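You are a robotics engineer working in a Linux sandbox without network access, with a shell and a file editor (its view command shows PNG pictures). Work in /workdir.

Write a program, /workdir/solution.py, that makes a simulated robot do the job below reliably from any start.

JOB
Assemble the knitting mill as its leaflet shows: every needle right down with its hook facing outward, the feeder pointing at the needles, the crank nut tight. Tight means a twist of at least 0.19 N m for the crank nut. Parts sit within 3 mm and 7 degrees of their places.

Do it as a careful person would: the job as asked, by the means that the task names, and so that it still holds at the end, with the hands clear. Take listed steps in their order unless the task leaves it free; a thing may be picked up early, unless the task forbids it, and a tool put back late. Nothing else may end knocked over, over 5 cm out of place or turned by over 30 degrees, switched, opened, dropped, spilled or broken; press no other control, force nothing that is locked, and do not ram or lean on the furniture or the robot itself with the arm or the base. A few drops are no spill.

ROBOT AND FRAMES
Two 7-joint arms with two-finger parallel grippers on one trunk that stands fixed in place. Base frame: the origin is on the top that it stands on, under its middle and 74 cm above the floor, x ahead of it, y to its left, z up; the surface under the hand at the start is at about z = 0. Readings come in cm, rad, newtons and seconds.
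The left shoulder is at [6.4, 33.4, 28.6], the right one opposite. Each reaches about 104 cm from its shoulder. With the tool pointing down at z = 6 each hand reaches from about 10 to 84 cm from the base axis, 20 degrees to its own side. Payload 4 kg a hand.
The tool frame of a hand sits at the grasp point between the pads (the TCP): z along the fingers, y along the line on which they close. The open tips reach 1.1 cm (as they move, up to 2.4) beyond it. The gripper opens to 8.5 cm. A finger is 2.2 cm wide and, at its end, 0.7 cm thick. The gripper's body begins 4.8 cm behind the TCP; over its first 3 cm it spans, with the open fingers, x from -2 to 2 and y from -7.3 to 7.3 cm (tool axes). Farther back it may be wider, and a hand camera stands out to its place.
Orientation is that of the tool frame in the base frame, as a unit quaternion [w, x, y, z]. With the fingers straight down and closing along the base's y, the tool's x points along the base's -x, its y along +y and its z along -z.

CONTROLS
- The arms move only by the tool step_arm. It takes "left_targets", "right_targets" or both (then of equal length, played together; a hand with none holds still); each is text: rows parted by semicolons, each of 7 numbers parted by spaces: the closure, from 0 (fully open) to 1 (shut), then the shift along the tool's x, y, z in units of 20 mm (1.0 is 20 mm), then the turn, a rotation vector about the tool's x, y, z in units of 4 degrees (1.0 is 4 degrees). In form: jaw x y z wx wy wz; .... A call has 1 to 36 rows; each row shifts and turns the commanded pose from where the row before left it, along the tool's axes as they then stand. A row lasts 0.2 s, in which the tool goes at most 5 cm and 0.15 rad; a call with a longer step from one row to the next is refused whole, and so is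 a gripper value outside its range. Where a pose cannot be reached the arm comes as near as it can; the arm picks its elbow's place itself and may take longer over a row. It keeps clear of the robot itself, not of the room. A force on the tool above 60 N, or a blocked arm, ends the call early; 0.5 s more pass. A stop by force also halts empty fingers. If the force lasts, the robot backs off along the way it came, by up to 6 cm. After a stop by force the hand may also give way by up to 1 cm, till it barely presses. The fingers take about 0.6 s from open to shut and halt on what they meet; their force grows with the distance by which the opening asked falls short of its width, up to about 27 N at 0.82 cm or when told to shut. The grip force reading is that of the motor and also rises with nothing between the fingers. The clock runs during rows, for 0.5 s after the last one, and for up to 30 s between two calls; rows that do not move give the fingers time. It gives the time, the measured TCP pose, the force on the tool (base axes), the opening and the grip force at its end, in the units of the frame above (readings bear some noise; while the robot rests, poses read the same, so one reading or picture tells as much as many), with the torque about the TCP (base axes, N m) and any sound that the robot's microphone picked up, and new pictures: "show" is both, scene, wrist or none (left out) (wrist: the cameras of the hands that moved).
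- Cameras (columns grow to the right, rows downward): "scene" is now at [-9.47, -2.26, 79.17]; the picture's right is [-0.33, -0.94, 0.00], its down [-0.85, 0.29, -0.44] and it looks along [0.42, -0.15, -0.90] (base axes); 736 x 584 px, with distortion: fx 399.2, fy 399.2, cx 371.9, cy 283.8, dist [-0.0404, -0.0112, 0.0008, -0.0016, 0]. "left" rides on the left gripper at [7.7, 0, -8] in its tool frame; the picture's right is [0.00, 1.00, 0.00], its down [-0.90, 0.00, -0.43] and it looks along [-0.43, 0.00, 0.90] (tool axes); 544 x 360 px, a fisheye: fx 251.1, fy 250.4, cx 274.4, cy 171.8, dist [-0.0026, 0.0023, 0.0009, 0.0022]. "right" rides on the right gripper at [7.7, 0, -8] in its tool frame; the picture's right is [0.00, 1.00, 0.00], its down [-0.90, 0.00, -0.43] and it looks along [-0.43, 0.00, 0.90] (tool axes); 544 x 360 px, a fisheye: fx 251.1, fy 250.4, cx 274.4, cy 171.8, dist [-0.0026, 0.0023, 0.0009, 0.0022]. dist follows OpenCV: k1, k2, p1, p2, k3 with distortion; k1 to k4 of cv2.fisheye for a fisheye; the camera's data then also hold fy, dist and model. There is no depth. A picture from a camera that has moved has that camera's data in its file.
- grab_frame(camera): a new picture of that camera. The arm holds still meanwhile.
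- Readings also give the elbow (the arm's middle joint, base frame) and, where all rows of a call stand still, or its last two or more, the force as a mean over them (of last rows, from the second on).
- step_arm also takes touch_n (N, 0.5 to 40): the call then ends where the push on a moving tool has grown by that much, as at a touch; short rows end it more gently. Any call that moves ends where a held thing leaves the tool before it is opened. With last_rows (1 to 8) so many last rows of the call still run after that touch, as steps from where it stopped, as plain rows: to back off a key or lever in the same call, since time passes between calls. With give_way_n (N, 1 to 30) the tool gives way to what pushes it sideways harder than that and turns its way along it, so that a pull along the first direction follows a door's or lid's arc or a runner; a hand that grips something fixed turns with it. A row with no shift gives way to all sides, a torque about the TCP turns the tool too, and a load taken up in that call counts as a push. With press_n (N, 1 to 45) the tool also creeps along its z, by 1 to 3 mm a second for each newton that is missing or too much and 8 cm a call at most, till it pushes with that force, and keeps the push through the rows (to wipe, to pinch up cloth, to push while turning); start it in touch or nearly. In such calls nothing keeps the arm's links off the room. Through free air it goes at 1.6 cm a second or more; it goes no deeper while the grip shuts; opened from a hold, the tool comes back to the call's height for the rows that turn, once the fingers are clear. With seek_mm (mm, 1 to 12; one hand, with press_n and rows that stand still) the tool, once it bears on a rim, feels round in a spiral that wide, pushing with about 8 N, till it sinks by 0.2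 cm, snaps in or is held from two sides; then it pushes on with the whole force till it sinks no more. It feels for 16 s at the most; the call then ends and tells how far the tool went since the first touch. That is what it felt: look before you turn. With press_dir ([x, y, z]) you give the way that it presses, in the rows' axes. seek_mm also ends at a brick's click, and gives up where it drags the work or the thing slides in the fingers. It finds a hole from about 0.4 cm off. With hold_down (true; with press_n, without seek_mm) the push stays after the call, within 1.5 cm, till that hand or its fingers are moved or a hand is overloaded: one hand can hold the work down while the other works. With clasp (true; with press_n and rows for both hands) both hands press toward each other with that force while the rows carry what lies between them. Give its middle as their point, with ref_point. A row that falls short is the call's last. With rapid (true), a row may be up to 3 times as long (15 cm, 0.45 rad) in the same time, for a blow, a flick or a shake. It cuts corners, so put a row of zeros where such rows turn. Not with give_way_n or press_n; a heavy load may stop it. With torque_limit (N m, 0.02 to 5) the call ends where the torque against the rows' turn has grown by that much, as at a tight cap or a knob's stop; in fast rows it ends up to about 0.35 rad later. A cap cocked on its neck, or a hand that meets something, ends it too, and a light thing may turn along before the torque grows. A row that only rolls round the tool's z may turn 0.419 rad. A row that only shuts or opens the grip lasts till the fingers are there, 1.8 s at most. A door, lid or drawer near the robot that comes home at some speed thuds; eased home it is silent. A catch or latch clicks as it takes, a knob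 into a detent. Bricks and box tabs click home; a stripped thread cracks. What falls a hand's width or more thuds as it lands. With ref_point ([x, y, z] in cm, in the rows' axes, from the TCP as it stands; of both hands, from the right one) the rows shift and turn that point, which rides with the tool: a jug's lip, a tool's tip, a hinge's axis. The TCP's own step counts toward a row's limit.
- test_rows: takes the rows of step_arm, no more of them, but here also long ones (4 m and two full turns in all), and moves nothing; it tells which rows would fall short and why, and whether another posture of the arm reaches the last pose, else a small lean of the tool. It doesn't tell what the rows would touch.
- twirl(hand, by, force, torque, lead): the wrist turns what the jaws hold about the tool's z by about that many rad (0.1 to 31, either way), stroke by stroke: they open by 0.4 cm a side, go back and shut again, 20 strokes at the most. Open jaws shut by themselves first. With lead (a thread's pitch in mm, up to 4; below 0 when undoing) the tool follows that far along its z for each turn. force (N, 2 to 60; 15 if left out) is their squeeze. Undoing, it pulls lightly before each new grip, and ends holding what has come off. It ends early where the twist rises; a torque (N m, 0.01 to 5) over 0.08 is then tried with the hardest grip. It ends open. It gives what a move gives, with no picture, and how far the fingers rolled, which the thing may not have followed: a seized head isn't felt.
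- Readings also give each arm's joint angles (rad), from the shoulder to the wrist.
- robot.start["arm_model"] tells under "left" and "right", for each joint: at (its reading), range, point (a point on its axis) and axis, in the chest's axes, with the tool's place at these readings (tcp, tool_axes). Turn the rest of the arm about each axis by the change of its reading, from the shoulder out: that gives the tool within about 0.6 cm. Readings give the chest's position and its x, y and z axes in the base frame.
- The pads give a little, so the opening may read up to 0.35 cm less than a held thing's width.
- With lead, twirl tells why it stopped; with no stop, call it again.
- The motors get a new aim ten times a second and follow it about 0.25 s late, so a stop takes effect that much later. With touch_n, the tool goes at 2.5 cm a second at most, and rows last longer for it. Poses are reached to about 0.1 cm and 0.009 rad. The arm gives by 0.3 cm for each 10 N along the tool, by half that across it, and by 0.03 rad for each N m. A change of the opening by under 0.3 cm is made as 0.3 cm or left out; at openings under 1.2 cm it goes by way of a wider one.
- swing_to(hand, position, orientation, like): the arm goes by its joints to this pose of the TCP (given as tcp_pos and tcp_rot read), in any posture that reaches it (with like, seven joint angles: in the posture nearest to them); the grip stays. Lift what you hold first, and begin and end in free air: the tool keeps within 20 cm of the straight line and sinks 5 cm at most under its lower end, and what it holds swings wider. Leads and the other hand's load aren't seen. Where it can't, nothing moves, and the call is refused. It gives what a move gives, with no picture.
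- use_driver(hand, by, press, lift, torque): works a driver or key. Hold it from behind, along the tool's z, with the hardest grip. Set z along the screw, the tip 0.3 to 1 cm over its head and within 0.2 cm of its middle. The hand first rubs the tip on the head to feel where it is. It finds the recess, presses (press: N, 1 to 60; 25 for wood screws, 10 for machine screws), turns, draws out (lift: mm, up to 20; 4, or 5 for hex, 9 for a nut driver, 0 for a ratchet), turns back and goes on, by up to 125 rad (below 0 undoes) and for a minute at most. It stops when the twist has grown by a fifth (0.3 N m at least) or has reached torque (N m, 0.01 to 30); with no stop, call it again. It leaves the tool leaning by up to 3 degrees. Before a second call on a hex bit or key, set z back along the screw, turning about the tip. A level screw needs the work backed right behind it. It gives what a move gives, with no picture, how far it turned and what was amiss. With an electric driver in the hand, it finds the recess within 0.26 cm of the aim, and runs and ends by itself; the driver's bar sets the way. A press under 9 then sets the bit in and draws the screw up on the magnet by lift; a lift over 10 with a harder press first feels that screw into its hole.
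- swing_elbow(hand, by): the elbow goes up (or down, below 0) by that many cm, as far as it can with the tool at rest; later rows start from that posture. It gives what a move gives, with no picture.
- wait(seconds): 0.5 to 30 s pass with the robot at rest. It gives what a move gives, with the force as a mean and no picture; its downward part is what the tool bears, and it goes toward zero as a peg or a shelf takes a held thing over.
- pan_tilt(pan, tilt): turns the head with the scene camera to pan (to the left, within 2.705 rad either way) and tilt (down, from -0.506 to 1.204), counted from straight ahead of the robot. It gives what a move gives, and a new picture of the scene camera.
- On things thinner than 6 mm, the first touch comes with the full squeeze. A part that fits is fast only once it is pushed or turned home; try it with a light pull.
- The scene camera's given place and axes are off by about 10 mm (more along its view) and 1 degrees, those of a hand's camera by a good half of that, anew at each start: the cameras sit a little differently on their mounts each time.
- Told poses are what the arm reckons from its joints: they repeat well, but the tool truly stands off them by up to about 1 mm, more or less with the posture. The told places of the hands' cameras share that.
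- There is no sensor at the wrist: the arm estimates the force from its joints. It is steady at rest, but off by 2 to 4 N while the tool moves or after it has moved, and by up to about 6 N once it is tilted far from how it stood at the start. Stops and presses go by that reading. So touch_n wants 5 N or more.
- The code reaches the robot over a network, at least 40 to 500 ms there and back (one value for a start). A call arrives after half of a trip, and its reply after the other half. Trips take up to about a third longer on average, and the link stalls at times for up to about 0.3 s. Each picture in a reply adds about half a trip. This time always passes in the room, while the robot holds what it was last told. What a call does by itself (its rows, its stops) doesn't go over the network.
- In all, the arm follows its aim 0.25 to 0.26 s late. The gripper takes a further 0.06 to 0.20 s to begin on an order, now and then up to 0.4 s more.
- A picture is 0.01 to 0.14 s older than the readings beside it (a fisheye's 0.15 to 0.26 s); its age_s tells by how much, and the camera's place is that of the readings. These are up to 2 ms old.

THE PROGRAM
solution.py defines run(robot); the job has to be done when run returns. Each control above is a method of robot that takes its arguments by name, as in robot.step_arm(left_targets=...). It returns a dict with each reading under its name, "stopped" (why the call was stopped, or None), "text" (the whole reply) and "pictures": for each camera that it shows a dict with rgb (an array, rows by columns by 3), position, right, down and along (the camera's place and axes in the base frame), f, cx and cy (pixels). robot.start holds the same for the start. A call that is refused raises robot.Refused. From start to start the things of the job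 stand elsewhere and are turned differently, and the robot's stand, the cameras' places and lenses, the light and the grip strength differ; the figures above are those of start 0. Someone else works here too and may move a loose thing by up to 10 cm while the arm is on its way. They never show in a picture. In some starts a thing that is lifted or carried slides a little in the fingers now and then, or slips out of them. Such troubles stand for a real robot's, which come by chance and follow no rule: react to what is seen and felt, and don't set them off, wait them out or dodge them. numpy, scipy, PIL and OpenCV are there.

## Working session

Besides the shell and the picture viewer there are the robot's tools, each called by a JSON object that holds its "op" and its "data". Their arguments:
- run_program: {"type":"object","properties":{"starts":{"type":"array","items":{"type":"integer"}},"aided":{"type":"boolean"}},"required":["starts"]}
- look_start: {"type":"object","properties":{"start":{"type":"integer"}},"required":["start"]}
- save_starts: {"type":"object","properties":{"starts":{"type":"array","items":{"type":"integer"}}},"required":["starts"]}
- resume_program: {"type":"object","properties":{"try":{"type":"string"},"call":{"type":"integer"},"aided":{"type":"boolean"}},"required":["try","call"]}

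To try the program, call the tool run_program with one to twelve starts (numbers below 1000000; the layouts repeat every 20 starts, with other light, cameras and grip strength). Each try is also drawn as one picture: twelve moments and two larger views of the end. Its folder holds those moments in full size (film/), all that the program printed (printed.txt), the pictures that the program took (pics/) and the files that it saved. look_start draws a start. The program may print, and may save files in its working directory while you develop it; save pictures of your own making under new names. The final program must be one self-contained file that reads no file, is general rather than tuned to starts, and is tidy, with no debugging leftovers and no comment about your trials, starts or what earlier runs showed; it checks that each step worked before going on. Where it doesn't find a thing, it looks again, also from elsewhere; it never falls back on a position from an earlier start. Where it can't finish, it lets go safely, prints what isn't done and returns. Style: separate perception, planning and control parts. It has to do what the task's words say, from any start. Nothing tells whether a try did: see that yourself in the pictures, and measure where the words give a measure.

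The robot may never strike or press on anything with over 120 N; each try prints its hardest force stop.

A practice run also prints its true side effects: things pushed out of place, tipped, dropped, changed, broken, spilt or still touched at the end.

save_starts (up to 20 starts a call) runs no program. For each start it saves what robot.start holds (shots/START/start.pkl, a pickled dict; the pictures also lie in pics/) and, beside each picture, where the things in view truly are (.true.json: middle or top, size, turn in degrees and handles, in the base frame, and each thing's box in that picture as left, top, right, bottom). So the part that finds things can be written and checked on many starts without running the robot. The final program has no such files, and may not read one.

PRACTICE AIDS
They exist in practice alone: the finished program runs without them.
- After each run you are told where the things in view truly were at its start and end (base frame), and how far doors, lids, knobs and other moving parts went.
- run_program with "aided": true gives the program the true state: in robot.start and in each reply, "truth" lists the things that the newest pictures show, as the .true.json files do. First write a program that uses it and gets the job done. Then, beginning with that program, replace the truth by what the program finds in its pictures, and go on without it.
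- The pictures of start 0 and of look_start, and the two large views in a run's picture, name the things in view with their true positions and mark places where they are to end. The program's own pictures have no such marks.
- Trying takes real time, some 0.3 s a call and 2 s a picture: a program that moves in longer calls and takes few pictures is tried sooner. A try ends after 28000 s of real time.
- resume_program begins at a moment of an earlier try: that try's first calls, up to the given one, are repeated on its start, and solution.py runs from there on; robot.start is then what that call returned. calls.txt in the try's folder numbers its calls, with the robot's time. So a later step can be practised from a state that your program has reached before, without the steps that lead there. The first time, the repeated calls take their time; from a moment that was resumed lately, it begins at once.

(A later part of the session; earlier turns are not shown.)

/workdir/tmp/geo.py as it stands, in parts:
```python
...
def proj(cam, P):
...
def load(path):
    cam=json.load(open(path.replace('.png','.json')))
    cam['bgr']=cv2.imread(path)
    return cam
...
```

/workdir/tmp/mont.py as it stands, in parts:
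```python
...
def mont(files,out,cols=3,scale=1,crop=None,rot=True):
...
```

```bash
cd /workdir && cat tmp/meas.py tmp/lib0.py tmp/kin0.py tmp/geo.py tmp/mont.py tmp/exp_common.py
```

```text
# offline bundle adjustment of part dimensions
import sys,glob,json
exec(open('/workdir/src/a_geometry.py').read())
np.set_printoptions(precision=3,suppress=True,linewidth=150)
GAMMA=2.2
class V:
    def __init__(s,f):
        c=json.load(open(f.replace('.png','.json'))); s.c=c; s.f=f
        s.bgr=cv2.imread(f); s.set_gamma(GAMMA)
        T=np.eye(4); T[:3,:3]=np.array([c['right'],c['down'],c['along']]).T; T[:3,3]=c['position']
        u,_,vt=np.linalg.svd(T[:3,:3]); T[:3,:3]=u@vt
        s.T=T; s.k=c['dist']
    def set_gamma(s,g): s.im=((s.bgr[...,::-1]/255.)**g*255).astype(np.float32)
    def px(s,Pc,intr=(0,0,0,0,0)):
        x,y,z=Pc.T; r=np.hypot(x,y); th=np.arctan2(r,z); t2=th*th; k=s.k
        td=th*(1+t2*(k[0]+intr[4]+t2*(k[1]+t2*(k[2]+t2*k[3])))); q=td/np.maximum(r,1e-9)
        return np.c_[(s.c['f']+intr[0])*x*q+s.c['cx']+intr[2],(s.c['fy']+intr[1])*y*q+s.c['cy']+intr[3]]
def rim(o,z,sp=.25,hole=False,which='all',sense=1):
    return ('rim',o,z,sp,hole,which,sense)
def flank(o,z0,z1,sense=0): return ('flank',o,z0,z1,sense)
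NS={}
def edges(spec,eye,key):
    P=[];T=[];N=[];K=[];S=[]
    for j,e in enumerate(spec):
        if e[0]=='rim':
            _,o,z,sp,hole,which,sense=e
            if isinstance(o,Circle):
                n=NS.setdefault((key,j),max(12,int(2*np.pi*o.radius/sp))); a=np.arange(n)*2*np.pi/n
                nn=np.c_[np.cos(a),np.sin(a)]; xy=o.centre+o.radius*nn
            else:
                cnt=NS.setdefault((key,j),[max(2,int(round(np.linalg.norm(d)/sp))) for d in o.sides])
                xy=np.vstack([c+np.linspace(min(.3,.17/np.linalg.norm(d)),1-min(.3,.17/np.linalg.norm(d)),m)[:,None]*d for c,d,m in zip(o.corners,o.sides,cnt)])
                nn=np.repeat(o.normals,cnt,0)
            if hole: nn=-nn
            fac=((eye[:2]-xy)*nn).sum(1)/np.linalg.norm(eye-np.c_[xy,np.full(len(xy),z)],axis=1)
            keep={'all':fac>-9,'near':fac>.15,'far':fac<-.03}[which]
            P.append(np.c_[xy,np.full(len(xy),z)]);T.append(np.c_[-nn[:,1],nn[:,0],0*fac]);N.append(np.c_[nn,0*fac]);K.append(keep);S.append(np.full(len(xy),sense))
        else:
            _,o,z0,z1,sense=e
            xy,nn=o.flanks(eye); ok=len(xy)==2
            if not ok: xy,nn=np.zeros((2,2)),np.eye(2)
            m=NS.setdefault((key,j),max(2,int((z1-z0)/.2)))
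            for a,b in zip(xy,nn):
                P.append(np.c_[np.tile(a,(m,1)),np.linspace(z0+.15,z1-.15,m)]);T.append(np.tile(UP,(m,1)));N.append(np.tile([*b,0],(m,1)));K.append(np.full(m,ok));S.append(np.full(m,sense))
    return map(np.concatenate,(P,T,N,K,S))
def find(v,uv,n,S,rng):
    st=np.arange(-rng-1.5,rng+1.51,.25); t=n[:,::-1]*[1,-1]
    prof=0
    for a in (-.7,.7):
        q=(uv[:,None]+st[None,:,None]*n[:,None]+a*t[:,None]).astype(np.float32)
        prof=prof+cv2.remap(v.im,q[...,0],q[...,1],cv2.INTER_CUBIC)/2
    from scipy.ndimage import gaussian_filter1d
    g=gaussian_filter1d(prof,2.4,axis=1,order=1,mode='nearest')*4
    m=np.linalg.norm(g,axis=2); l=-g.sum(2)*S[:,None]
    m=np.where((S[:,None]==0)|(l>0),m,0)
    pk=np.zeros_like(m); pk[:,1:-1]=m[:,1:-1]*((m[:,1:-1]>=m[:,2:])&(m[:,1:-1]>m[:,:-2]))
    pk*=np.exp(-.5*(st/rng)**2)*(np.abs(st)<=rng)
    i=np.clip(pk.argmax(1),1,len(st)-2); r=np.arange(len(i))
    a,b,c=m[r,i-1],m[r,i],m[r,i+1]
    off=st[i]+.25*.5*(a-c)/np.minimum(a-2*b+c,-1e-6)
    return off,(pk.max(1)>0)&(b>.5)
FING=[Prism(rectangle(2.9,1.8,(0,s*4.9)),-2.5,1.4) for s in (1,-1)]+[Prism(rectangle(4.4,16),-9,-2)]
CAM=np.eye(4); CAM[:3,:3]=np.array([[0,1,0],[-.9026,0,-.4305],[-.4305,0,.9026]]).T; CAM[:3,3]=[7.7,0,-8]
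def solve(views,model,p0,fixed=(),rngs=(8,5,3,2,1.5,1.5),per_view=None,verbose=True,out=None):
    """model(p)->list of (pose,spec,prisms); p includes he0..he5"""
    p=dict(p0); names=[k for k in p if k not in fixed]
    dv=np.zeros((len(views),6))
    def cam(v,i,p,dv): return twist(np.r_[dv[i,:3],0,0,0])@v.T@twist([p[f'he{j}'] for j in range(6)])@twist(np.r_[0,0,0,dv[i,3:]])
    intr=lambda p:[p.get(k,0) for k in ('df','dfy','dcx','dcy','dk')]
    for rng in rngs:
        M=[]
        parts=model(p)
        for i,v in enumerate(views):
            C=cam(v,i,p,dv); Ci=inverse(C); tool=C@inverse(CAM)
            for j,(X,spec,_) in enumerate(parts):
                eye=apply(inverse(X),C[:3,3]); P,T,N,K,S=edges(spec,eye,(model.__name__,j))
                W=apply(X,P); Pc=apply(Ci,W); uv=v.px(Pc,intr(p))
                K=K&(uv[:,0]>12)&(uv[:,0]<532)&(uv[:,1]>8)&(uv[:,1]<352)&(np.hypot(uv[:,0]-274,uv[:,1]-172)<235)
                for Y,_,pr in parts+[(tool,0,FING)]:
                    for q in pr: K&=~q.hides(apply(inverse(Y),W),apply(inverse(Y),C[:3,3]),-.03)
                if K.sum()<3: continue
                t=unit(v.px(apply(Ci@X,P+.01*T),intr(p))-uv); n=t[:,::-1]*[1,-1]
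                n*=np.sign(((v.px(apply(Ci@X,P+.01*N),intr(p))-uv)*n).sum(1))[:,None]
                idx=np.flatnonzero(K); off,ok=find(v,uv[K],n[K],S[K],rng)
                idx=idx[ok]; M.append((i,j,idx,uv[idx]+off[ok,None]*n[idx],n[idx],S[idx],eye))
        def res(x,split=False):
            q=dict(p); q.update(zip(names,x[:len(names)])); d=x[len(names):].reshape(-1,6) if per_view else dv
            parts=model(q); R=[]
            for i,j,idx,m,n,S,eye in M:
                X,spec,_=parts[j]; P=next(edges(spec,eye,(model.__name__,j)))[idx]
                R.append(((views[i].px(apply(inverse(cam(views[i],i,q,d))@X,P),intr(q))-m)*n).sum(1)+q.get('bias',0)*S)
            return R if split else np.concatenate(R)
        x=np.array([p[k] for k in names]+(list(dv.ravel()) if per_view else []),float)
        r=res(x); J=np.zeros((len(r),len(x)))
        for k in range(len(names)):
            y=x.copy(); y[k]+=1e-4; J[:,k]=(res(y)-r)/1e-4
        vi=np.concatenate([np.full(len(m[2]),m[0]) for m in M])
        if per_view:
            for k in range(6):
                y=x.copy(); y[len(names)+k::6]+=1e-4; J[np.arange(len(r)),len(names)+vi*6+k]=(res(y)-r)/1e-4
        pri=np.r_[np.full(len(names),1e-2),np.tile(.6/np.array(per_view),len(views)) if per_view else []]
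        x0=x.copy(); x0[len(names):]=0; dx=0*x
        for it in range(15):
            e=r+J@dx; w=1/(1+(e/(rng/5))**2)
            H=J.T@(J*w[:,None])+np.diag(pri**2)
            dx=-np.linalg.solve(H,J.T@(w*r)+pri**2*(x-x0))
        x=x+dx; r=res(x); p.update(zip(names,x[:len(names)]))
        if per_view: dv=x[len(names):].reshape(-1,6)
    sd=np.sqrt(np.diag(np.linalg.inv(H)))*.6
    if verbose:
        print('n',len(r),'mad',1.48*np.median(np.abs(r)).round(3),' '.join(f'{k}={p[k]:.3f}({s:.3f})' for k,s in zip(names,sd)))
        if per_view and verbose>1: print(dv)
    if out:
        ims=[]
        for i,v in enumerate(views):
            mm=[m for m in M if m[0]==i]
            if not mm: continue
            a=np.vstack([m[3] for m in mm]); 
            if len(a)<5: continue
            lo=np.maximum(a.min(0)-12,0).astype(int); hi=(a.max(0)+12).astype(int); z=380/max(hi-lo)
            im=cv2.resize(v.bgr[lo[1]:hi[1],lo[0]:hi[0]],None,fx=z,fy=z,interpolation=cv2.INTER_CUBIC)
            for m,rr in zip(M,res(x,True)):
                if m[0]==i:
                    for u,e in zip(m[3]+rr[:,None]*m[4],rr): cv2.circle(im,tuple(((u-lo+.5)*z).astype(int)),1,(0,255,0) if abs(e)<.5 else (0,0,255),-1)
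            ims.append(im)
        sys.path.insert(0,'/workdir/tmp'); from mont import mont
        mont(ims[:8],out,4)
    return p
import numpy as np, cv2, pickle, time
from scipy.spatial.transform import Rotation as Rot

def quat_to_mat(q):
    return Rot.from_quat([q[1],q[2],q[3],q[0]]).as_matrix()
def mat_to_quat(R):
    q=Rot.from_matrix(R).as_quat(); return [float(q[3]),float(q[0]),float(q[1]),float(q[2])]
DOWN=np.diag([-1.,1.,-1.])
def Rz(d): return Rot.from_euler('z',d,degrees=True).as_matrix()
def Ry(d): return Rot.from_euler('y',d,degrees=True).as_matrix()
def Rx(d): return Rot.from_euler('x',d,degrees=True).as_matrix()
def down(yaw=0,pitch=0): return Rz(yaw)@DOWN@Ry(pitch)

class Bot:
    def __init__(s,robot):
        s.r=robot; s.last=robot.start; s.jaw={'left':0.,'right':0.}; s.n=0; s.cmd={h:s.pose(h) for h in s.jaw}
    def pose(s,h):
        return np.array(s.last[h+'_tcp_pos'],float), quat_to_mat(s.last[h+'_tcp_rot'])
    def rows(s,h,p1,R1,jaw,step=3.,turn=.13):
        p0,R0=s.cmd[h]; s.cmd[h]=(p1,R1)
        rv=Rot.from_matrix(R0.T@R1).as_rotvec()
        n=max(1,int(np.ceil(max(np.linalg.norm(p1-p0)/step,np.linalg.norm(rv)/turn))))
        out=[];R=R0
        for i in range(n):
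            d=R.T@(p1-p0)/n/2.
            out.append([jaw,*d,*(np.degrees(rv)/n/4)])
            R=R@Rot.from_rotvec(rv/n).as_matrix()
        return out
    def send(s,h,rows,**kw):
        for i in range(0,len(rows),36):
            t='; '.join(' '.join('%.5f'%v for v in r) for r in rows[i:i+36])
            s.last=s.r.step_arm(**{h+'_targets':t},**kw)
            if s.last['stopped'] or 'press_n' in kw: print('STOP',str(s.last['stopped'])[:60]); s.cmd[h]=s.pose(h); break
        return s.last
    def move(s,h,p,R=None,jaw=None,step=3.,turn=.13,**kw):
        if R is None: R=s.cmd[h][1]
        if jaw is not None: s.jaw[h]=jaw
        p=np.array(p,float)
        r=s.send(h,s.rows(h,p,R,s.jaw[h],step,turn),**kw)
        q,Q=s.pose(h)
        print(h,'t',r['time'],'to',np.round(p,2),'err',np.round(q-p,2),np.round(np.degrees(Rot.from_matrix(Q@R.T).as_rotvec()),2),'F',r[h+'_force'],'op',r[h+'_opening'],r[h+'_ft_torque'])
        return r
    def grip(s,h,jaw):
        s.jaw[h]=jaw
        r=s.send(h,[[jaw,0,0,0,0,0,0]])
        print(h,'grip',jaw,r[h+'_opening'],r[h+'_gripper_force'],r[h+'_force'])
        return r
    def pic(s,c):
        r=s.r.grab_frame(camera=c)
        return r['pictures'][c]
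    def cam_at(s,h,c,R,**kw):
        return s.move(h,np.array(c,float)-R@np.array([7.7,0,-8.]),R,**kw)
class Kin:
    def __init__(s,start,h):
        m=start['arm_model'][h]; c=np.array(start['chest position'])
        s.at=np.array(m['at']); s.lim=np.array(m['range']); s.pt=np.array(m['point'])+c
        s.ax=np.array(m['axis']); s.ax/=np.linalg.norm(s.ax,axis=1)[:,None]
        s.tcp=np.array(m['tcp'])+c; s.R=np.array(m['tool_axes']).T
    def fk(s,q):
        R=np.eye(3);t=np.zeros(3);P=[];A=[]
        for i in range(7):
            P.append(R@s.pt[i]+t);A.append(R@s.ax[i])
            Q=cv2.Rodrigues(s.ax[i]*(q[i]-s.at[i]))[0]
            t=t+R@(s.pt[i]-Q@s.pt[i]);R=R@Q
        return R@s.tcp+t,R@s.R,np.array(P),np.array(A)
    def ik(s,p,R,j3=0.):
        from scipy.optimize import least_squares
        best=None
        az=np.arctan2(p[1]-s.pt[1][1],p[0]-s.pt[1][0])
        for j7 in (-2,0,2):
          for j1 in (az,-az):
            def f(q):
                a,B,_,_=s.fk(q)
                return np.r_[(a-p)/10,Rot.from_matrix(B@R.T).as_rotvec(),.02*(q[2]-j3)]
            r=least_squares(f,[j1,.5,j3,1.5,0,1,j7],bounds=(s.lim[:,0]+.03,s.lim[:,1]-.03))
            if best is None or r.cost<best.cost: best=r
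        return best.x,best.cost
import numpy as np, cv2, json
def proj(cam, P):
    P=np.asarray(P,float)
    d=P-np.asarray(cam['position'])
    x=d@np.asarray(cam['right']); y=d@np.asarray(cam['down']); z=d@np.asarray(cam['along'])
    k=cam['dist']
    if cam['model']=='fisheye':
        r=np.hypot(x,y); th=np.arctan2(r,z)
        t2=th*th
        td=th*(1+t2*(k[0]+t2*(k[1]+t2*(k[2]+t2*k[3]))))
        s=td/np.maximum(r,1e-9)
        u=x*s; v=y*s
    else:
        a=x/z;b=y/z;r2=a*a+b*b
        g=1+r2*(k[0]+r2*(k[1]+r2*k[4]))
        u=a*g+2*k[2]*a*b+k[3]*(r2+2*a*a); v=b*g+k[2]*(r2+2*b*b)+2*k[3]*a*b
    return np.stack([cam['f']*u+cam['cx'],cam['fy']*v+cam['cy']],-1)
def load(path):
    cam=json.load(open(path.replace('.png','.json')))
    cam['bgr']=cv2.imread(path)
    return cam
def ortho(cam,x0,x1,y0,y1,z,ppc):
    xs=x1-(np.arange(int((x1-x0)*ppc))+.5)/ppc
    ys=y1-(np.arange(int((y1-y0)*ppc))+.5)/ppc
    X,Y=np.meshgrid(xs,ys,indexing='ij')
    uv=proj(cam,np.stack([X,Y,np.full_like(X,z)],-1)).astype(np.float32)
    return cv2.remap(cam['bgr'],uv[...,0],uv[...,1],cv2.INTER_CUBIC)
import cv2,glob,numpy as np,sys
def mont(files,out,cols=3,scale=1,crop=None,rot=True):
    ims=[]
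    for f in files:
        im=cv2.imread(f) if isinstance(f,str) else f
        if rot: im=cv2.rotate(im,cv2.ROTATE_180)
        if crop: im=im[crop[1]:crop[3],crop[0]:crop[2]]
        im=cv2.resize(im,None,fx=scale,fy=scale,interpolation=cv2.INTER_CUBIC)
        if isinstance(f,str): cv2.putText(im,f.split('/')[-1][:5],(3,14),0,.5,(0,255,255),1)
        ims.append(im)
    H=max(i.shape[0] for i in ims);W=max(i.shape[1] for i in ims)
    ims=[cv2.copyMakeBorder(i,0,H-i.shape[0],0,W-i.shape[1],0) for i in ims]
    while len(ims)%cols: ims.append(np.zeros_like(ims[0]))
    cv2.imwrite(out,np.vstack([np.hstack(ims[i:i+cols]) for i in range(0,len(ims),cols)]))
def setup(robot):
    b=Bot(robot); b.quiet=False
    K={h:Kin(robot.start,h) for h in ('left','right')}
    def swing(h,p,R):
        q,c=K[h].ik(np.array(p,float),R)
        b.last=robot.swing_to(hand=h,position=[float(v) for v in p],orientation=mat_to_quat(R),like=[float(v) for v in q])
        b.cmd[h]=(np.array(p,float),R)
        print('swing',np.round(q,2),round(c,5),b.last['time'],b.last['stopped'])
    b.swing=swing
    def fine(h,p,R,n=3):
        for i in range(n):
            b.move(h,p,R)
            if np.abs(b.pose(h)[0]-p).max()<.025: break
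    b.fine=fine
    return b
def jaw(w): return float(np.interp(w,[0,.85,1.73,2.53,4.23,5.91,8.5],[1,.9,.8,.7,.5,.3,0]))
def brief(r): print('   |',' | '.join(l for l in r['text'].split('\n') if not l.startswith(('left_','right_','chest','head','time','left joints','right joints'))))
def resync(b,h):
    b.move(h,b.cmd[h][0]+[0,0,.5]); b.cmd[h]=(b.pose(h)[0],b.cmd[h][1])
```

```bash
cd /workdir && ls shots/0 shots/0/pics runs/007_start2/pics runs/008_start2/pics | head -120; cat shots/3/pics/*scene.true.json | head -c 2500; python3 -c "
import pickle
s=pickle.load(open('shots/0/start.pkl','rb'))
print({k:(type(v).__name__) for k,v in s.items()})
print(s['arm_model'])
print({k:{a:(b if a!='rgb' else b.shape) for a,b in v.items()} for k,v in s['pictures'].items()})
"
```

```text
runs/007_start2/pics:
037_right.json
037_right.png
041_right.json
041_right.png
044_right.json
044_right.png
047_right.json
047_right.png
050_right.json
050_right.png
056_right.json
056_right.png
060_right.json
060_right.png
063_right.json
063_right.png
066_right.json
066_right.png
069_right.json
069_right.png
072_right.json
072_right.png

runs/008_start2/pics:
038_right.json
038_right.png
040_right.json
040_right.png
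043_right.json
043_right.png
045_right.json
045_right.png
049_right.json
049_right.png
052_right.json
052_right.png
057_right.json
057_right.png
062_right.json
062_right.png
066_right.json
066_right.png
071_right.json
071_right.png
076_right.json
076_right.png
080_right.json
080_right.png
085_right.json
085_right.png
090_right.json
090_right.png
094_right.json
094_right.png
099_right.json
099_right.png
103_right.json
103_right.png
108_right.json
108_right.png
112_right.json
112_right.png
116_right.json
116_right.png

shots/0:
pics
start.pkl

shots/0/pics:
000_left.json
000_left.png
000_left.true.json
000_right.json
000_right.png
000_right.true.json
000_scene.json
000_scene.png
000_scene.true.json
{"time_s": 0.0, "things": [{"name": "cam ring", "centre": [41.5, 25.1, 2.4], "size": [13.6, 13.6, 2.6], "yaw": -90.0, "tilt": 0, "foot_top_z": [1.1, 3.7], "box": [241, 245, 304, 302]}, {"name": "needle cylinder", "centre": [25.7, 23.2, 3.9], "size": [11.4, 11.4, 5.6], "yaw": 165.0, "tilt": 0, "foot_top_z": [1.1, 6.7], "box": [234, 303, 296, 366]}, {"name": "mill needle", "centre": [21.5, -19.9, 5.0], "size": [0.9, 0.6, 7.8], "yaw": -90.0, "tilt": 0, "foot_top_z": [1.1, 8.9], "box": [477, 356, 489, 370]}, {"name": "mill needle", "centre": [21.5, -24.9, 5.0], "size": [0.9, 0.6, 7.8], "yaw": -90.0, "tilt": 0, "foot_top_z": [1.1, 8.9], "box": [503, 358, 515, 372]}, {"name": "mill needle", "centre": [21.5, -29.9, 5.0], "size": [0.9, 0.6, 7.8], "yaw": -90.0, "tilt": 0, "foot_top_z": [1.1, 8.9], "box": [528, 360, 542, 373]}, {"name": "mill needle", "centre": [26.0, -19.9, 5.0], "size": [0.9, 0.6, 7.8], "yaw": -90.0, "tilt": 0, "foot_top_z": [1.1, 8.9], "box": [475, 334, 486, 349]}, {"name": "mill needle", "centre": [26.0, -24.9, 5.0], "size": [0.9, 0.6, 7.8], "yaw": -90.0, "tilt": 0, "foot_top_z":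 [1.1, 8.9], "box": [500, 335, 513, 351]}, {"name": "mill needle", "centre": [26.0, -29.9, 5.0], "size": [0.9, 0.6, 7.8], "yaw": -90.0, "tilt": 0, "foot_top_z": [1.1, 8.9], "box": [524, 337, 539, 351]}, {"name": "mill needle", "centre": [30.5, -19.9, 5.0], "size": [0.9, 0.6, 7.8], "yaw": -90.0, "tilt": 0, "foot_top_z": [1.1, 8.9], "box": [474, 313, 485, 329]}, {"name": "mill needle", "centre": [30.5, -24.9, 5.0], "size": [0.9, 0.6, 7.8], "yaw": -90.0, "tilt": 0, "foot_top_z": [1.1, 8.9], "box": [498, 315, 510, 331]}, {"name": "mill needle", "centre": [30.5, -29.9, 5.0], "size": [0.9, 0.6, 7.8], "yaw": -90.0, "tilt": 0, "foot_top_z": [1.1, 8.9], "box": [522, 316, 535, 331]}, {"name": "mill needle", "centre": [35.0, -19.9, 5.0], "size": [0.9, 0.6, 7.8], "yaw": -90.0, "tilt": 0, "foot_top_z": [1.1, 8.9], "box": [473, 293, 483, 310]}, {"name": "mill needle", "centre": [35.0, -24.9, 5.0], "size": [0.9, 0.6, 7.8], "yaw": -90.0, "tilt": 0, "foot_top_z": [1.1, 8.9], "box": [496, 295, 507, 311]}, {"name": "mill needle", "centre": [35.0, -29.9, 5.0], "size": [0.9, 0.6, 7.8], "yaw": -90.0, "tilt": 0, "foot_top_z": [1.1, 8.9], "box": [519, 297, 532, 312]}, {"name": "feeder mast", "centre": [46.0, 6.6, 6.0], "size": [1.2, 1.2, 9.7], "yaw": -90.0, "tilt": 0, "foot_top_z": [1.1, 10.8], "box": [353, 238, 359, 263]}, {"name": "yarn feeder", "centre": [49.7, 4.5, 1.7], "size": [4.3, 2.2, {'stopped': 'NoneType', 'text': 'str', 'time': 'float', 'left_tcp_pos': 'list', 'left_tcp_rot': 'list', 'left_force': 'list', 'left_ft_torque': 'list', 'left_opening': 'float', 'left_gripper_force': 'float', 'left_joint angles': 'list', 'left_elbow': 'list', 'right_tcp_pos': 'list', 'right_tcp_rot': 'list', 'right_force': 'list', 'right_ft_torque': 'list', 'right_opening': 'float', 'right_gripper_force':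 'float', 'right_joint angles': 'list', 'right_elbow': 'list', 'chest position': 'list', 'chest axes': 'list', 'head pan, tilt': 'list', 'pictures': 'dict', 'arm_model': 'dict'}
{'left': {'at': [0.79081, 0.61034, 0.0576, 0.79727, -0.03386, 1.73398, 2.39285], 'range': [[-3.05433, 3.05433], [-2.19911, 2.19911], [-3.05433, 3.05433], [0.03491, 2.53073], [-3.05433, 3.05433], [-2.04204, 2.04204], [-3.05433, 3.05433]], 'point': [[6.0, 33.0, -12.83], [6.38, 33.38, 0.0], [15.31, 25.25, 17.24], [23.36, 16.21, 34.46], [37.99, 1.74, 37.84], [45.63, -5.39, 39.57], [45.62, -5.42, 22.82]], 'axis': [[0.0, 0.0, -1.0], [0.711, 0.7032, 0.0], [0.403, -0.4075, 0.8195], [0.6766, 0.7356, 0.033], [0.7225, -0.6719, 0.1631], [0.6811, 0.7322, -0.0004], [0.0002, -0.0007, -1.0]], 'slides': [False, False, False, False, False, False, False], 'tcp': [45.62, -5.43, 8.62], 'tool_axes': [[-1.0, 0.0006, -0.0002], [0.0006, 1.0, -0.0007], [0.0002, -0.0007, -1.0]]}, 'right': {'at': [-0.0637, 0.37228, 0.61436, 1.57394, -0.22096, 1.26746, -2.43037], 'range': [[-3.05433, 3.05433], [-2.19911, 2.19911], [-3.05433, 3.05433], [0.03491, 2.53073], [-3.05433, 3.05433], [-2.04204, 2.04204], [-3.05433, 3.05433]], 'point': [[6.0, -33.0, -12.83], [5.97, -33.54, 0.0], [13.56, -34.66, 19.6], [21.57, -34.65, 39.06], [36.99, -47.15, 32.67], [44.65, -53.75, 29.5], [44.63, -53.72, 12.75]], 'axis': [[0.0, 0.0, 1.0], [0.0637, 0.998, 0.0], [-0.363, 0.0232, -0.9315], [0.588, 0.7812, -0.2097], [-0.7217, 0.6237, 0.3001], [0.6537, 0.7568, -0.0007], [0.0016, -0.0005, 1.0]], 'slides': [False, False, False, False, False, False, False], 'tcp': [44.61, -53.72, -1.45], 'tool_axes': [[-1.0, 0.0012, 0.0016], [0.0012, 1.0, 0.0005], [-0.0016, 0.0005, -1.0]]}}
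{'scene': {'position': array([-9.47, -2.26, 79.17]), 'right': array([-0.3272, -0.945 ,  0.    ]), 'down': array([-0.8466,  0.2932, -0.4441]), 'along': array([ 0.4197, -0.1453, -0.896 ]), 'f': 399.2, 'cx': 371.9, 'cy': 283.8, 'fy': 399.2, 'dist': array([-0.0404, -0.0112,  0.0008, -0.0016,  0.    ]), 'model': 'radial', 'age_s': 0.037, 'rgb': (584, 736, 3)}, 'right': {'position': array([ 36.94, -53.62,  35.06]), 'right': array([1.8e-03, 1.0e+00, 7.0e-04]), 'down': array([ 0.9035, -0.0019,  0.4286]), 'along': array([ 4.286e-01, -2.000e-04, -9.035e-01]), 'f': 251.1, 'cx': 274.4, 'cy': 171.8, 'fy': 250.4, 'dist': array([-0.0026,  0.0023,  0.0009,  0.0022]), 'model': 'fisheye', 'age_s': 0.189, 'rgb': (360, 544, 3)}, 'left': {'position': array([37.86, -5.51, 45.27]), 'right': array([ 1.e-03,  1.e+00, -7.e-04]), 'down': array([ 9.026e-01, -6.000e-04,  4.305e-01]), 'along': array([ 0.4305, -0.0011, -0.9026]), 'f': 251.1, 'cx': 274.4, 'cy': 171.8, 'fy': 250.4, 'dist': array([-0.0026,  0.0023,  0.0009,  0.0022]), 'model': 'fisheye', 'age_s': 0.261, 'rgb': (360, 544, 3)}}
```

View /workdir/start0/pics/000_scene.png

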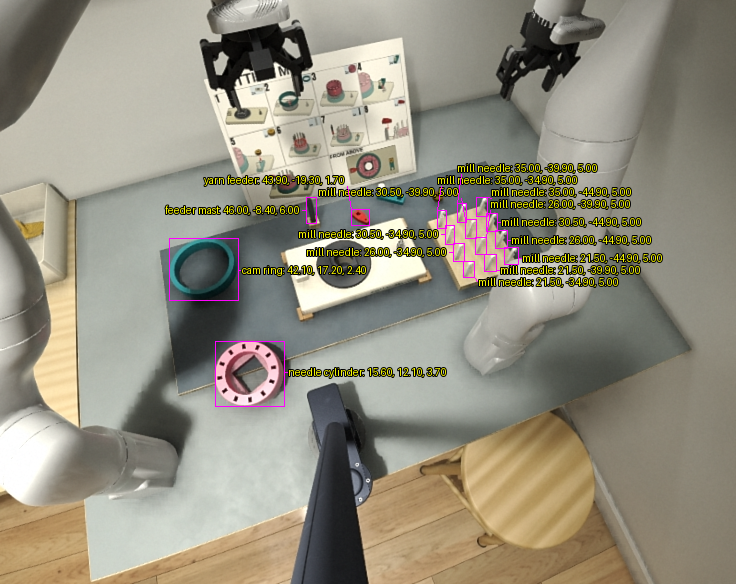

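```bash
cd /workdir && ls runs/002_start2/pics runs/003_start2/pics runs/004_start2/pics runs/005_start2/pics runs/006_start2/pics | grep png | tr '\n' ' '; python3 -c "
import sys; sys.path.insert(0,'tmp')
from mont import mont
import glob
f=sorted(glob.glob('runs/007_start2/pics/*.png'))
mont([f[0],f[1],f[3],f[5],f[7],f[11]],'tmp/v001.png',3,1,rot=False)
f=sorted(glob.glob('runs/008_start2/pics/*.png'))
mont(f[:6],'tmp/v002.png',3,1,rot=False)
"
```

```text
000_left.png 000_right.png 000_scene.png 005_left.png 007_left.png 009_left.png 012_left.png 014_left.png 016_left.png 019_left.png 021_left.png 023_left.png 026_left.png 027_scene.png 029_left.png 031_left.png 034_left.png 036_left.png 039_left.png 041_left.png 000_left.png 000_right.png 000_scene.png 005_right.png 007_right.png 009_right.png 011_right.png 014_right.png 016_right.png 018_right.png 021_right.png 023_right.png 025_right.png 027_right.png 030_right.png 032_right.png 034_right.png 036_right.png 039_right.png 041_right.png 044_right.png 046_right.png 048_right.png 051_right.png 053_right.png 055_right.png 059_left.png 061_left.png 064_left.png 066_left.png 068_left.png 000_left.png 000_right.png 000_scene.png 007_left.png 009_left.png 012_left.png 014_left.png 016_left.png 019_left.png 021_left.png 023_left.png 026_left.png 028_left.png 031_left.png 033_left.png 036_left.png 038_left.png 040_left.png 043_left.png 045_left.png 047_left.png 049_left.png 052_left.png 054_left.png 056_left.png 058_left.png 066_right.png 068_right.png 071_right.png 073_right.png 075_right.png 078_right.png 080_right.png 082_right.png 085_right.png 087_right.png 089_right.png 092_right.png 094_right.png 096_right.png 098_right.png 101_right.png 104_right.png 106_right.png 108_right.png 110_right.png 112_right.png 115_right.png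 117_right.png 124_right.png 126_right.png 128_right.png 131_right.png 133_right.png 135_right.png 137_right.png 139_right.png 142_right.png 143_scene.png 000_left.png 000_right.png 000_scene.png 024_left.png 030_left.png 032_left.png 036_left.png 041_left.png 043_left.png 049_left.png 051_left.png 057_left.png 059_left.png 063_left.png 000_left.png 000_right.png 000_scene.png 023_left.png 029_left.png Traceback (most recent call last):
  File "<string>", line 6, in <module>
    mont([f[0],f[1],f[3],f[5],f[7],f[11]],'tmp/v001.png',3,1,rot=False)
                                   ~^^^^
IndexError: list index out of range
```

View /workdir/tmp/v001.png

```text
The path /workdir/tmp/v001.png does not exist. Please provide a valid path.
```

View /workdir/tmp/v002.png

```text
The path /workdir/tmp/v002.png does not exist. Please provide a valid path.
```

```bash
cd /workdir && python3 -c "
import sys; sys.path.insert(0,'tmp')
from mont import mont
import glob
f=sorted(glob.glob('runs/007_start2/pics/*.png'))
g=sorted(glob.glob('runs/008_start2/pics/*.png'))
mont([f[0],f[1],f[4],f[7],g[0],g[2],g[3],g[4],g[5]],'tmp/v001.png',3,1,rot=False)
"
```

```text
(no output)
```

View /workdir/tmp/v001.png

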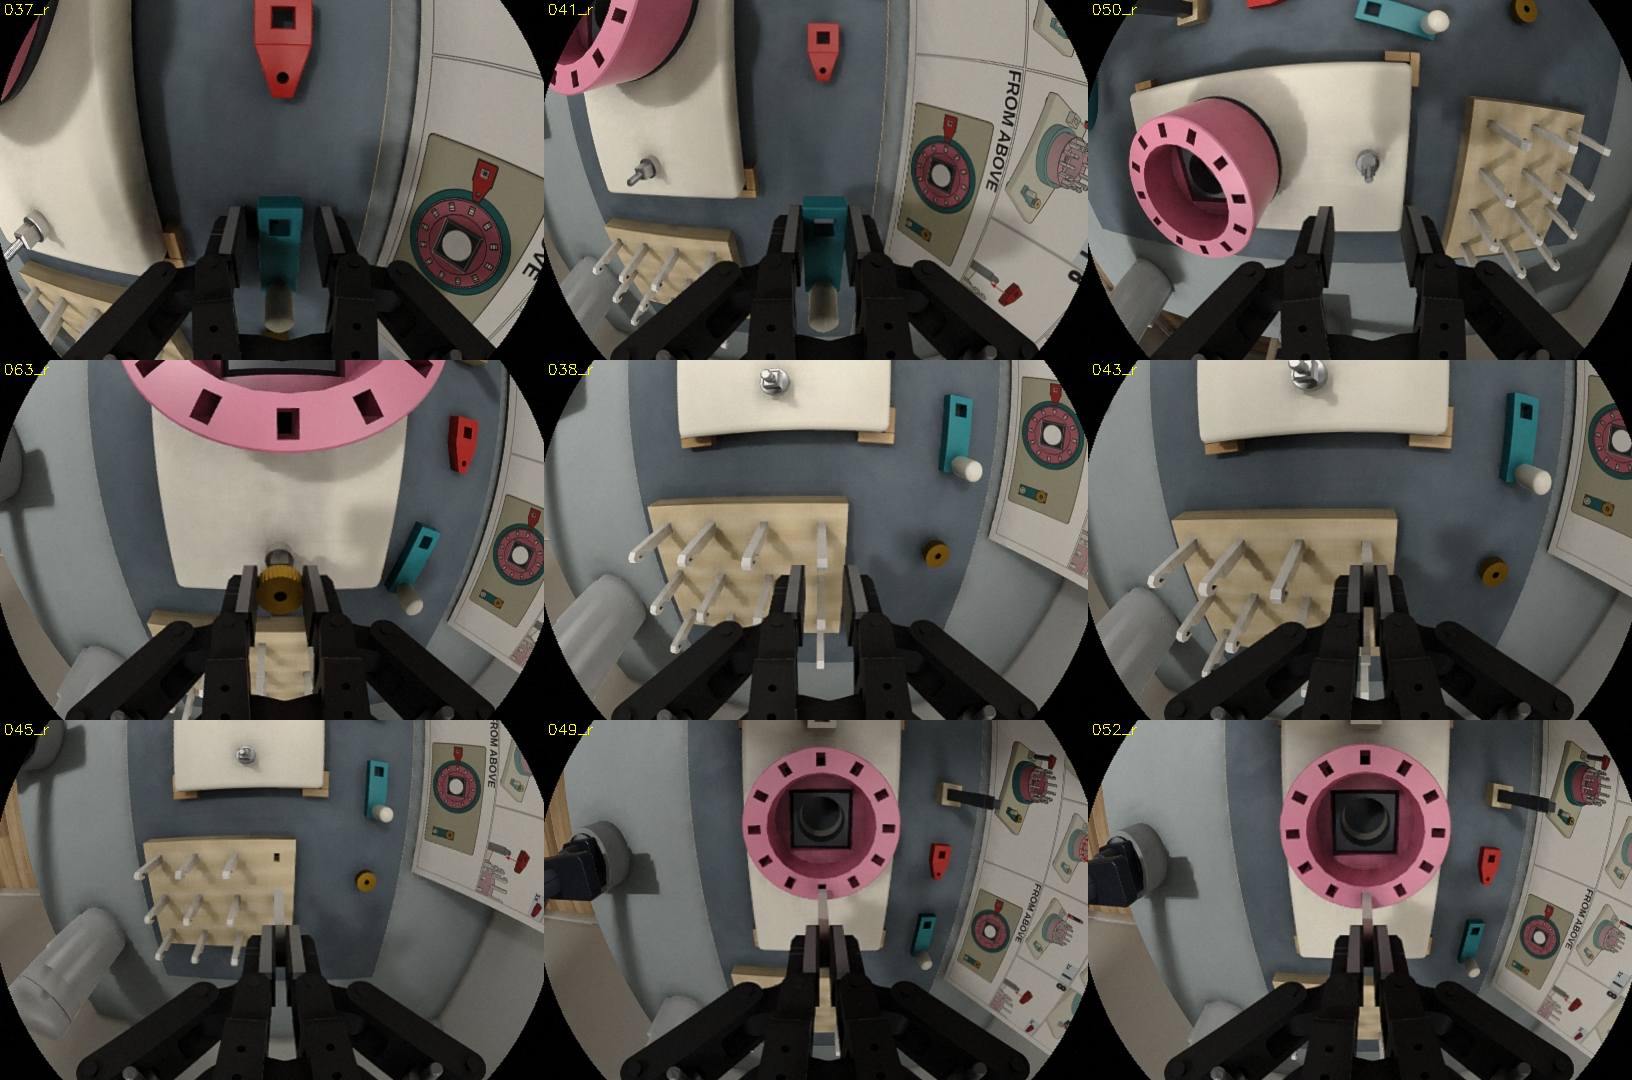

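```bash
cd /workdir && python3 - <<'E'
import sys,glob,json; sys.path.insert(0,'tmp')
from geo import *; from mont import mont
import numpy as np
res=[]
for f in sorted(glob.glob('runs/00[34]_start2/pics/*_right.png')):
    c=json.load(open(f.replace('.png','.json')))
    for x in (21.53,26.03,30.53,35.03):
        for y in (-19.77,-24.77,-29.77):
            P=np.array([x,y,8.3]); d=P-c['position']; 
            if d@c['along']<1: continue
            uv=proj(c,P)
            if 40<uv[0]<500 and 40<uv[1]<220: res.append((np.linalg.norm(d),f,x,y,uv,d))
res.sort(key=lambda r:r[0])
ims=[]
for r in res[:12]:
    im=cv2.imread(r[1]); u,v=r[4].astype(int)
    ims.append(cv2.resize(im[v-40:v+40,u-40:u+40],None,fx=4,fy=4,interpolation=cv2.INTER_CUBIC)); print(round(r[0],1),r[1][5:],r[2:4],r[5].round(1))
mont(ims,'tmp/v003.png',4,1,rot=False)
import pickle,collections
cnt=collections.Counter()
for s in range(20):
    for t in json.load(open(f'shots/{s}/pics/000_scene.true.json'))['things']:
        if 'needle' in t['name'] and 'mill' in t['name'] or 'mast' in t['name']: cnt[(t['name'],t['yaw'],t['tilt'],t['centre'][2])]+=1
print(cnt)
E
cat runs/008_start2/calls.txt | sed -n 26,50p | cut -c1-150
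```

```text
10.1 003_start2/pics/011_right.png (21.53, -24.77) [ 0.8 -1.5 -9.9]
10.1 003_start2/pics/009_right.png (21.53, -24.77) [ 0.8 -1.5 -9.9]
10.5 003_start2/pics/011_right.png (21.53, -19.77) [ 0.8  3.5 -9.9]
10.5 003_start2/pics/009_right.png (21.53, -19.77) [ 0.8  3.5 -9.9]
11.3 003_start2/pics/011_right.png (26.03, -24.77) [ 5.3 -1.5 -9.9]
11.4 003_start2/pics/009_right.png (26.03, -24.77) [ 5.3 -1.5 -9.9]
11.5 003_start2/pics/007_right.png (30.53, -24.77) [  2.6   0.2 -11.2]
11.7 003_start2/pics/011_right.png (26.03, -19.77) [ 5.3  3.5 -9.9]
11.8 003_start2/pics/009_right.png (26.03, -19.77) [ 5.3  3.5 -9.9]
11.9 003_start2/pics/011_right.png (21.53, -29.77) [ 0.8 -6.5 -9.9]
11.9 003_start2/pics/009_right.png (21.53, -29.77) [ 0.8 -6.5 -9.9]
12.4 003_start2/pics/007_right.png (30.53, -29.77) [  2.6  -4.8 -11.2]
Counter({('mill needle', -90.0, 0, 5.0): 240, ('feeder mast', -90.0, 0, 6.0): 20})
26 69.8 s step_arm
27 71.1 s step_arm
28 71.3 s grab_frame
29 72.3 s step_arm
30 72.5 s grab_frame
31 73.8 s step_arm
32 74.0 s grab_frame
33 75.5 s step_arm
34 75.7 s grab_frame
35 78.0 s step_arm
36 78.9 s step_arm
37 79.1 s grab_frame
38 80.0 s step_arm
39 82.7 s step_arm
40 82.9 s grab_frame
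41 83.8 s step_arm
42 84.7 s step_arm
43 86.8 s step_arm
44 87.0 s grab_frame
45 87.9 s step_arm
46 88.8 s step_arm
47 91.1 s step_arm
48 91.2 s grab_frame
49 92.2 s step_arm
50 93.0 s step_arm
```

View /workdir/tmp/v003.png

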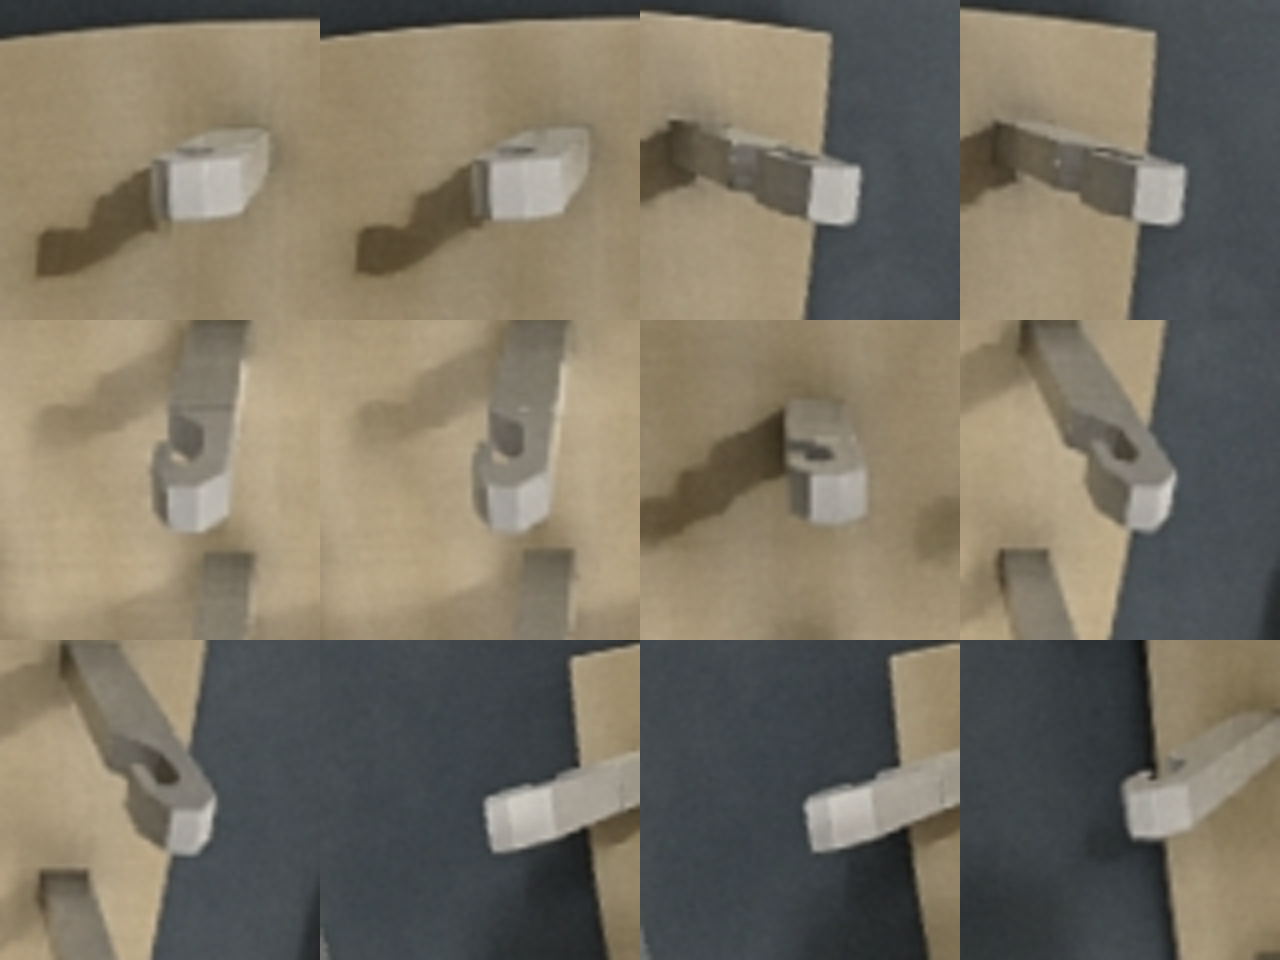

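```bash
cd /workdir && cat solution.py | tail -60; cat runs/008_start2/printed.txt | cut -c1-170 | head -40; sed -n 1,60p runs/008_start2/calls.txt | tr '\n' ';'
```

```text
        s.at=np.array(m['at']); s.lim=np.array(m['range']); s.pt=np.array(m['point'])+c
        s.ax=np.array(m['axis']); s.ax/=np.linalg.norm(s.ax,axis=1)[:,None]
        s.tcp=np.array(m['tcp'])+c; s.R=np.array(m['tool_axes']).T
    def fk(s,q):
        R=np.eye(3);t=np.zeros(3);P=[];A=[]
        for i in range(7):
            P.append(R@s.pt[i]+t);A.append(R@s.ax[i])
            Q=cv2.Rodrigues(s.ax[i]*(q[i]-s.at[i]))[0]
            t=t+R@(s.pt[i]-Q@s.pt[i]);R=R@Q
        return R@s.tcp+t,R@s.R,np.array(P),np.array(A)
    def ik(s,p,R,j3=0.):
        from scipy.optimize import least_squares
        best=None
        az=np.arctan2(p[1]-s.pt[1][1],p[0]-s.pt[1][0])
        for j7 in (-2,0,2):
          for j1 in (az,-az):
            def f(q):
                a,B,_,_=s.fk(q)
                return np.r_[(a-p)/10,Rot.from_matrix(B@R.T).as_rotvec(),.02*(q[2]-j3)]
            r=least_squares(f,[j1,.5,j3,1.5,0,1,j7],bounds=(s.lim[:,0]+.03,s.lim[:,1]-.03))
            if best is None or r.cost<best.cost: best=r
        return best.x,best.cost
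def setup(robot):
    b=Bot(robot); b.quiet=False
    K={h:Kin(robot.start,h) for h in ('left','right')}
    def swing(h,p,R):
        q,c=K[h].ik(np.array(p,float),R)
        b.last=robot.swing_to(hand=h,position=[float(v) for v in p],orientation=mat_to_quat(R),like=[float(v) for v in q])
        b.cmd[h]=(np.array(p,float),R)
        print('swing',np.round(q,2),round(c,5),b.last['time'],b.last['stopped'])
    b.swing=swing
    def fine(h,p,R,n=3):
        for i in range(n):
            b.move(h,p,R)
            if np.abs(b.pose(h)[0]-p).max()<.025: break
    b.fine=fine
    return b
def jaw(w): return float(np.interp(w,[0,.85,1.73,2.53,4.23,5.91,8.5],[1,.9,.8,.7,.5,.3,0]))
def brief(r): print('   |',' | '.join(l for l in r['text'].split('\n') if not l.startswith(('left_','right_','chest','head','time','left joints','right joints'))))
def resync(b,h):
    b.move(h,b.cmd[h][0]+[0,0,.5]); b.cmd[h]=(b.pose(h)[0],b.cmd[h][1])
def run(robot):
    b=Bot(robot); h='right'; R=down(-90); A=np.array
    n=A([35.03,-19.77,0])
    b.move(h,n+[0,0,19],R,jaw(2.0))
    b.move(h,n+[0,0,12.5],R); b.pic(h)
    b.move(h,n+[0,0,9.5],R); b.pic(h); b.grip(h,1); b.pic(h)
    b.move(h,n+[0,0,20.5],R); b.pic(h)
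    t=A([32.03+.08,3.69-4.8,0])
    b.move(h,t+[0,0,20.5],R); b.move(h,t+[0,0,19.4],R); b.pic(h)
    for d in ([0,0],[.07,0],[-.07,0],[.14,0],[-.14,0],[.22,0],[-.22,0],[0,.07],[0,-.07],[0,.14],[0,-.14],[0,.22],[0,-.22]):
        p=t+[*d,0]
        b.send(h,b.rows(h,p+[0,0,19.3],R,1)); e=b.pose(h)[0]-t
        r=b.send(h,b.rows(h,p+[0,0,17.9],R,1,step=.15),touch_n=5)
        print(d,np.round(e,2),np.round(b.pose(h)[0]-t,2),r['right_force'])
        b.pic(h)
        b.send(h,b.rows(h,b.cmd[h][0]*[1,1,0]+[0,0,19.3],R,1))
    b.move(h,t+[0,0,19.3],R)
    b.move(h,t+[0,0,13],R,step=.25,touch_n=6); b.pic(h)
    b.grip(h,jaw(1.5)); b.move(h,t+[0,0,20],R); b.pic(h)
right t 69.8 to [ 35.03 -19.77  19.  ] err [ 0.06 -0.03 -0.01] [0.49 0.16 0.08] F [-1.3, 0.8, 1.2] op 2.0 [-0.13, -0.15, 0.4]
right t 71.1 to [ 35.03 -19.77  12.5 ] err [ 0.06  0.02 -0.04] [0.24 0.24 0.16] F [-0.5, -0.1, 1.5] op 2.0 [-0.01, -0.19, 0.07]
right t 72.3 to [ 35.03 -19.77   9.5 ] err [ 0.05  0.04 -0.05] [0.24 0.24 0.16] F [-0.8, -0.2, 1.0] op 2.0 [0.08, -0.17, 0.13]
right grip 1 0.6 20.1 [-0.9, -0.2, 1.4]
right t 75.5 to [ 35.03 -19.77  20.5 ] err [0.04 0.04 0.  ] [0.24 0.08 0.16] F [-1.9, -0.8, 0.5] op 0.6 [0.31, -0.41, 0.13]
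right t 78.0 to [32.11 -1.11 20.5 ] err [0.01 0.05 0.01] [0.24 0.24 0.16] F [-0.3, -0.8, 0.5] op 0.6 [0.21, -0.17, 0.16]
right t 78.9 to [32.11 -1.11 19.4 ] err [0.   0.07 0.01] [0.24 0.24 0.16] F [-0.7, 0.4, 1.7] op 0.6 [-0.01, 0.01, 0.18]
[0, 0] [ 0.03  0.04 19.33] [ 0.03  0.05 17.94] [-0.7, 0.0, 1.4]
STOP stopped in row 7 (right hand): the force on the tool changed
[0.07, 0] [1.400e-01 1.000e-02 1.931e+01] [ 0.06  0.05 18.7 ] [-0.7, 0.0, 1.1]
STOP stopped in row 8 (right hand): the force on the tool changed
[-0.07, 0] [-0.05 -0.04 19.32] [-0.05  0.06 18.67] [-0.6, -0.6, 0.6]
STOP stopped in row 6 (right hand): the force on the tool changed
[0.14, 0] [ 0.17 -0.09 19.34] [ 0.15 -0.08 18.83] [-0.3, 0.0, 0.5]
[-0.14, 0] [-0.09  0.02 19.27] [-0.1   0.03 17.91] [0.1, -0.8, 1.2]
STOP stopped in row 7 (right hand): the force on the tool changed
[0.22, 0] [ 0.22  0.03 19.29] [ 0.22  0.03 18.85] [-0.7, -1.0, 0.9]
[-0.22, 0] [-0.18  0.02 19.27] [-0.21  0.05 17.86] [0.4, -0.2, 2.1]
STOP stopped in row 6 (right hand): the force on the tool changed
[0, 0.07] [1.000e-02 8.000e-02 1.926e+01] [ 0.06  0.07 18.81] [-0.3, 0.4, 2.6]
STOP stopped in row 7 (right hand): the force on the tool changed
[0, -0.07] [-0.04 -0.05 19.31] [-0.11 -0.07 18.7 ] [-0.9, -0.4, 1.4]
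STOP stopped in row 6 (right hand): the force on the tool changed
[0, 0.14] [ 0.08  0.12 19.29] [ 0.1   0.17 18.82] [-1.4, -0.3, 1.5]
STOP stopped in row 7 (right hand): the force on the tool changed
[0, -0.14] [-1.000e-02 -1.700e-01  1.936e+01] [-0.08 -0.14 18.74] [-1.4, 0.5, 2.0]
STOP stopped in row 6 (right hand): the force on the tool changed
[0, 0.22] [ 0.08  0.13 19.29] [ 0.02  0.16 18.82] [-1.4, 0.6, 1.4]
STOP stopped in row 6 (right hand): the force on the tool changed
[0, -0.22] [ 0.05 -0.25 19.27] [-1.00e-02 -1.90e-01  1.88e+01] [-0.9, 0.6, 2.6]
right t 134.0 to [32.11 -1.11 19.3 ] err [ 0.02 -0.02  0.01] [ 0.24 -0.08 -0.16] F [-1.0, 0.4, 1.6] op 0.6 [0.05, -0.33, 0.23]
STOP stopped in row 19 (right hand): the force on the tool change
right t 138.6 to [32.11 -1.11 13.  ] err [0.01 0.02 2.34] [ 0.24 -0.08 -0.16] F [-1.0, 0.7, 1.5] op 0.6 [-0.1, 0.01, -0.02]
right grip 0.8261363636363637 1.47 0.1 [-0.9, 0.3, 0.9]
right t 141.1 to [32.11 -1.11 20.  ] err [ 0.03 -0.03 -0.03] [-0.32 -0.16 -0.16] F [-1.2, 0.6, 0.4] op 1.47 [-0.09, -0.37, 0.1]
1 1.7 s step_arm;2 4.4 s swing_to;3 6.0 s step_arm;4 7.3 s step_arm;5 8.5 s step_arm;6 10.0 s step_arm;7 12.4 s step_arm;8 13.5 s step_arm;9 15.5 s step_arm;10 16.8 s step_arm;11 18.2 s step_arm;12 21.1 s step_arm;13 22.7 s step_arm;14 24.2 s step_arm;15 25.6 s step_arm;16 28.3 s step_arm;17 29.4 s step_arm;18 29.5 s grab_frame;19 33.4 s step_arm;20 50.7 s step_arm;21 52.4 s step_arm;22 53.7 s step_arm;23 54.0 s grab_frame;24 57.1 s step_arm;25 68.3 s swing_to;26 69.8 s step_arm;27 71.1 s step_arm;28 71.3 s grab_frame;29 72.3 s step_arm;30 72.5 s grab_frame;31 73.8 s step_arm;32 74.0 s grab_frame;33 75.5 s step_arm;34 75.7 s grab_frame;35 78.0 s step_arm;36 78.9 s step_arm;37 79.1 s grab_frame;38 80.0 s step_arm;39 82.7 s step_arm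;40 82.9 s grab_frame;41 83.8 s step_arm;42 84.7 s step_arm;43 86.8 s step_arm;44 87.0 s grab_frame;45 87.9 s step_arm;46 88.8 s step_arm;47 91.1 s step_arm;48 91.2 s grab_frame;49 92.2 s step_arm;50 93.0 s step_arm;51 94.9 s step_arm;52 95.1 s grab_frame;53 96.0 s step_arm;54 96.9 s step_arm;55 99.6 s step_arm;56 99.8 s grab_frame;57 100.7 s step_arm;58 101.5 s step_arm;59 103.5 s step_arm;60 103.7 s grab_frame;
```

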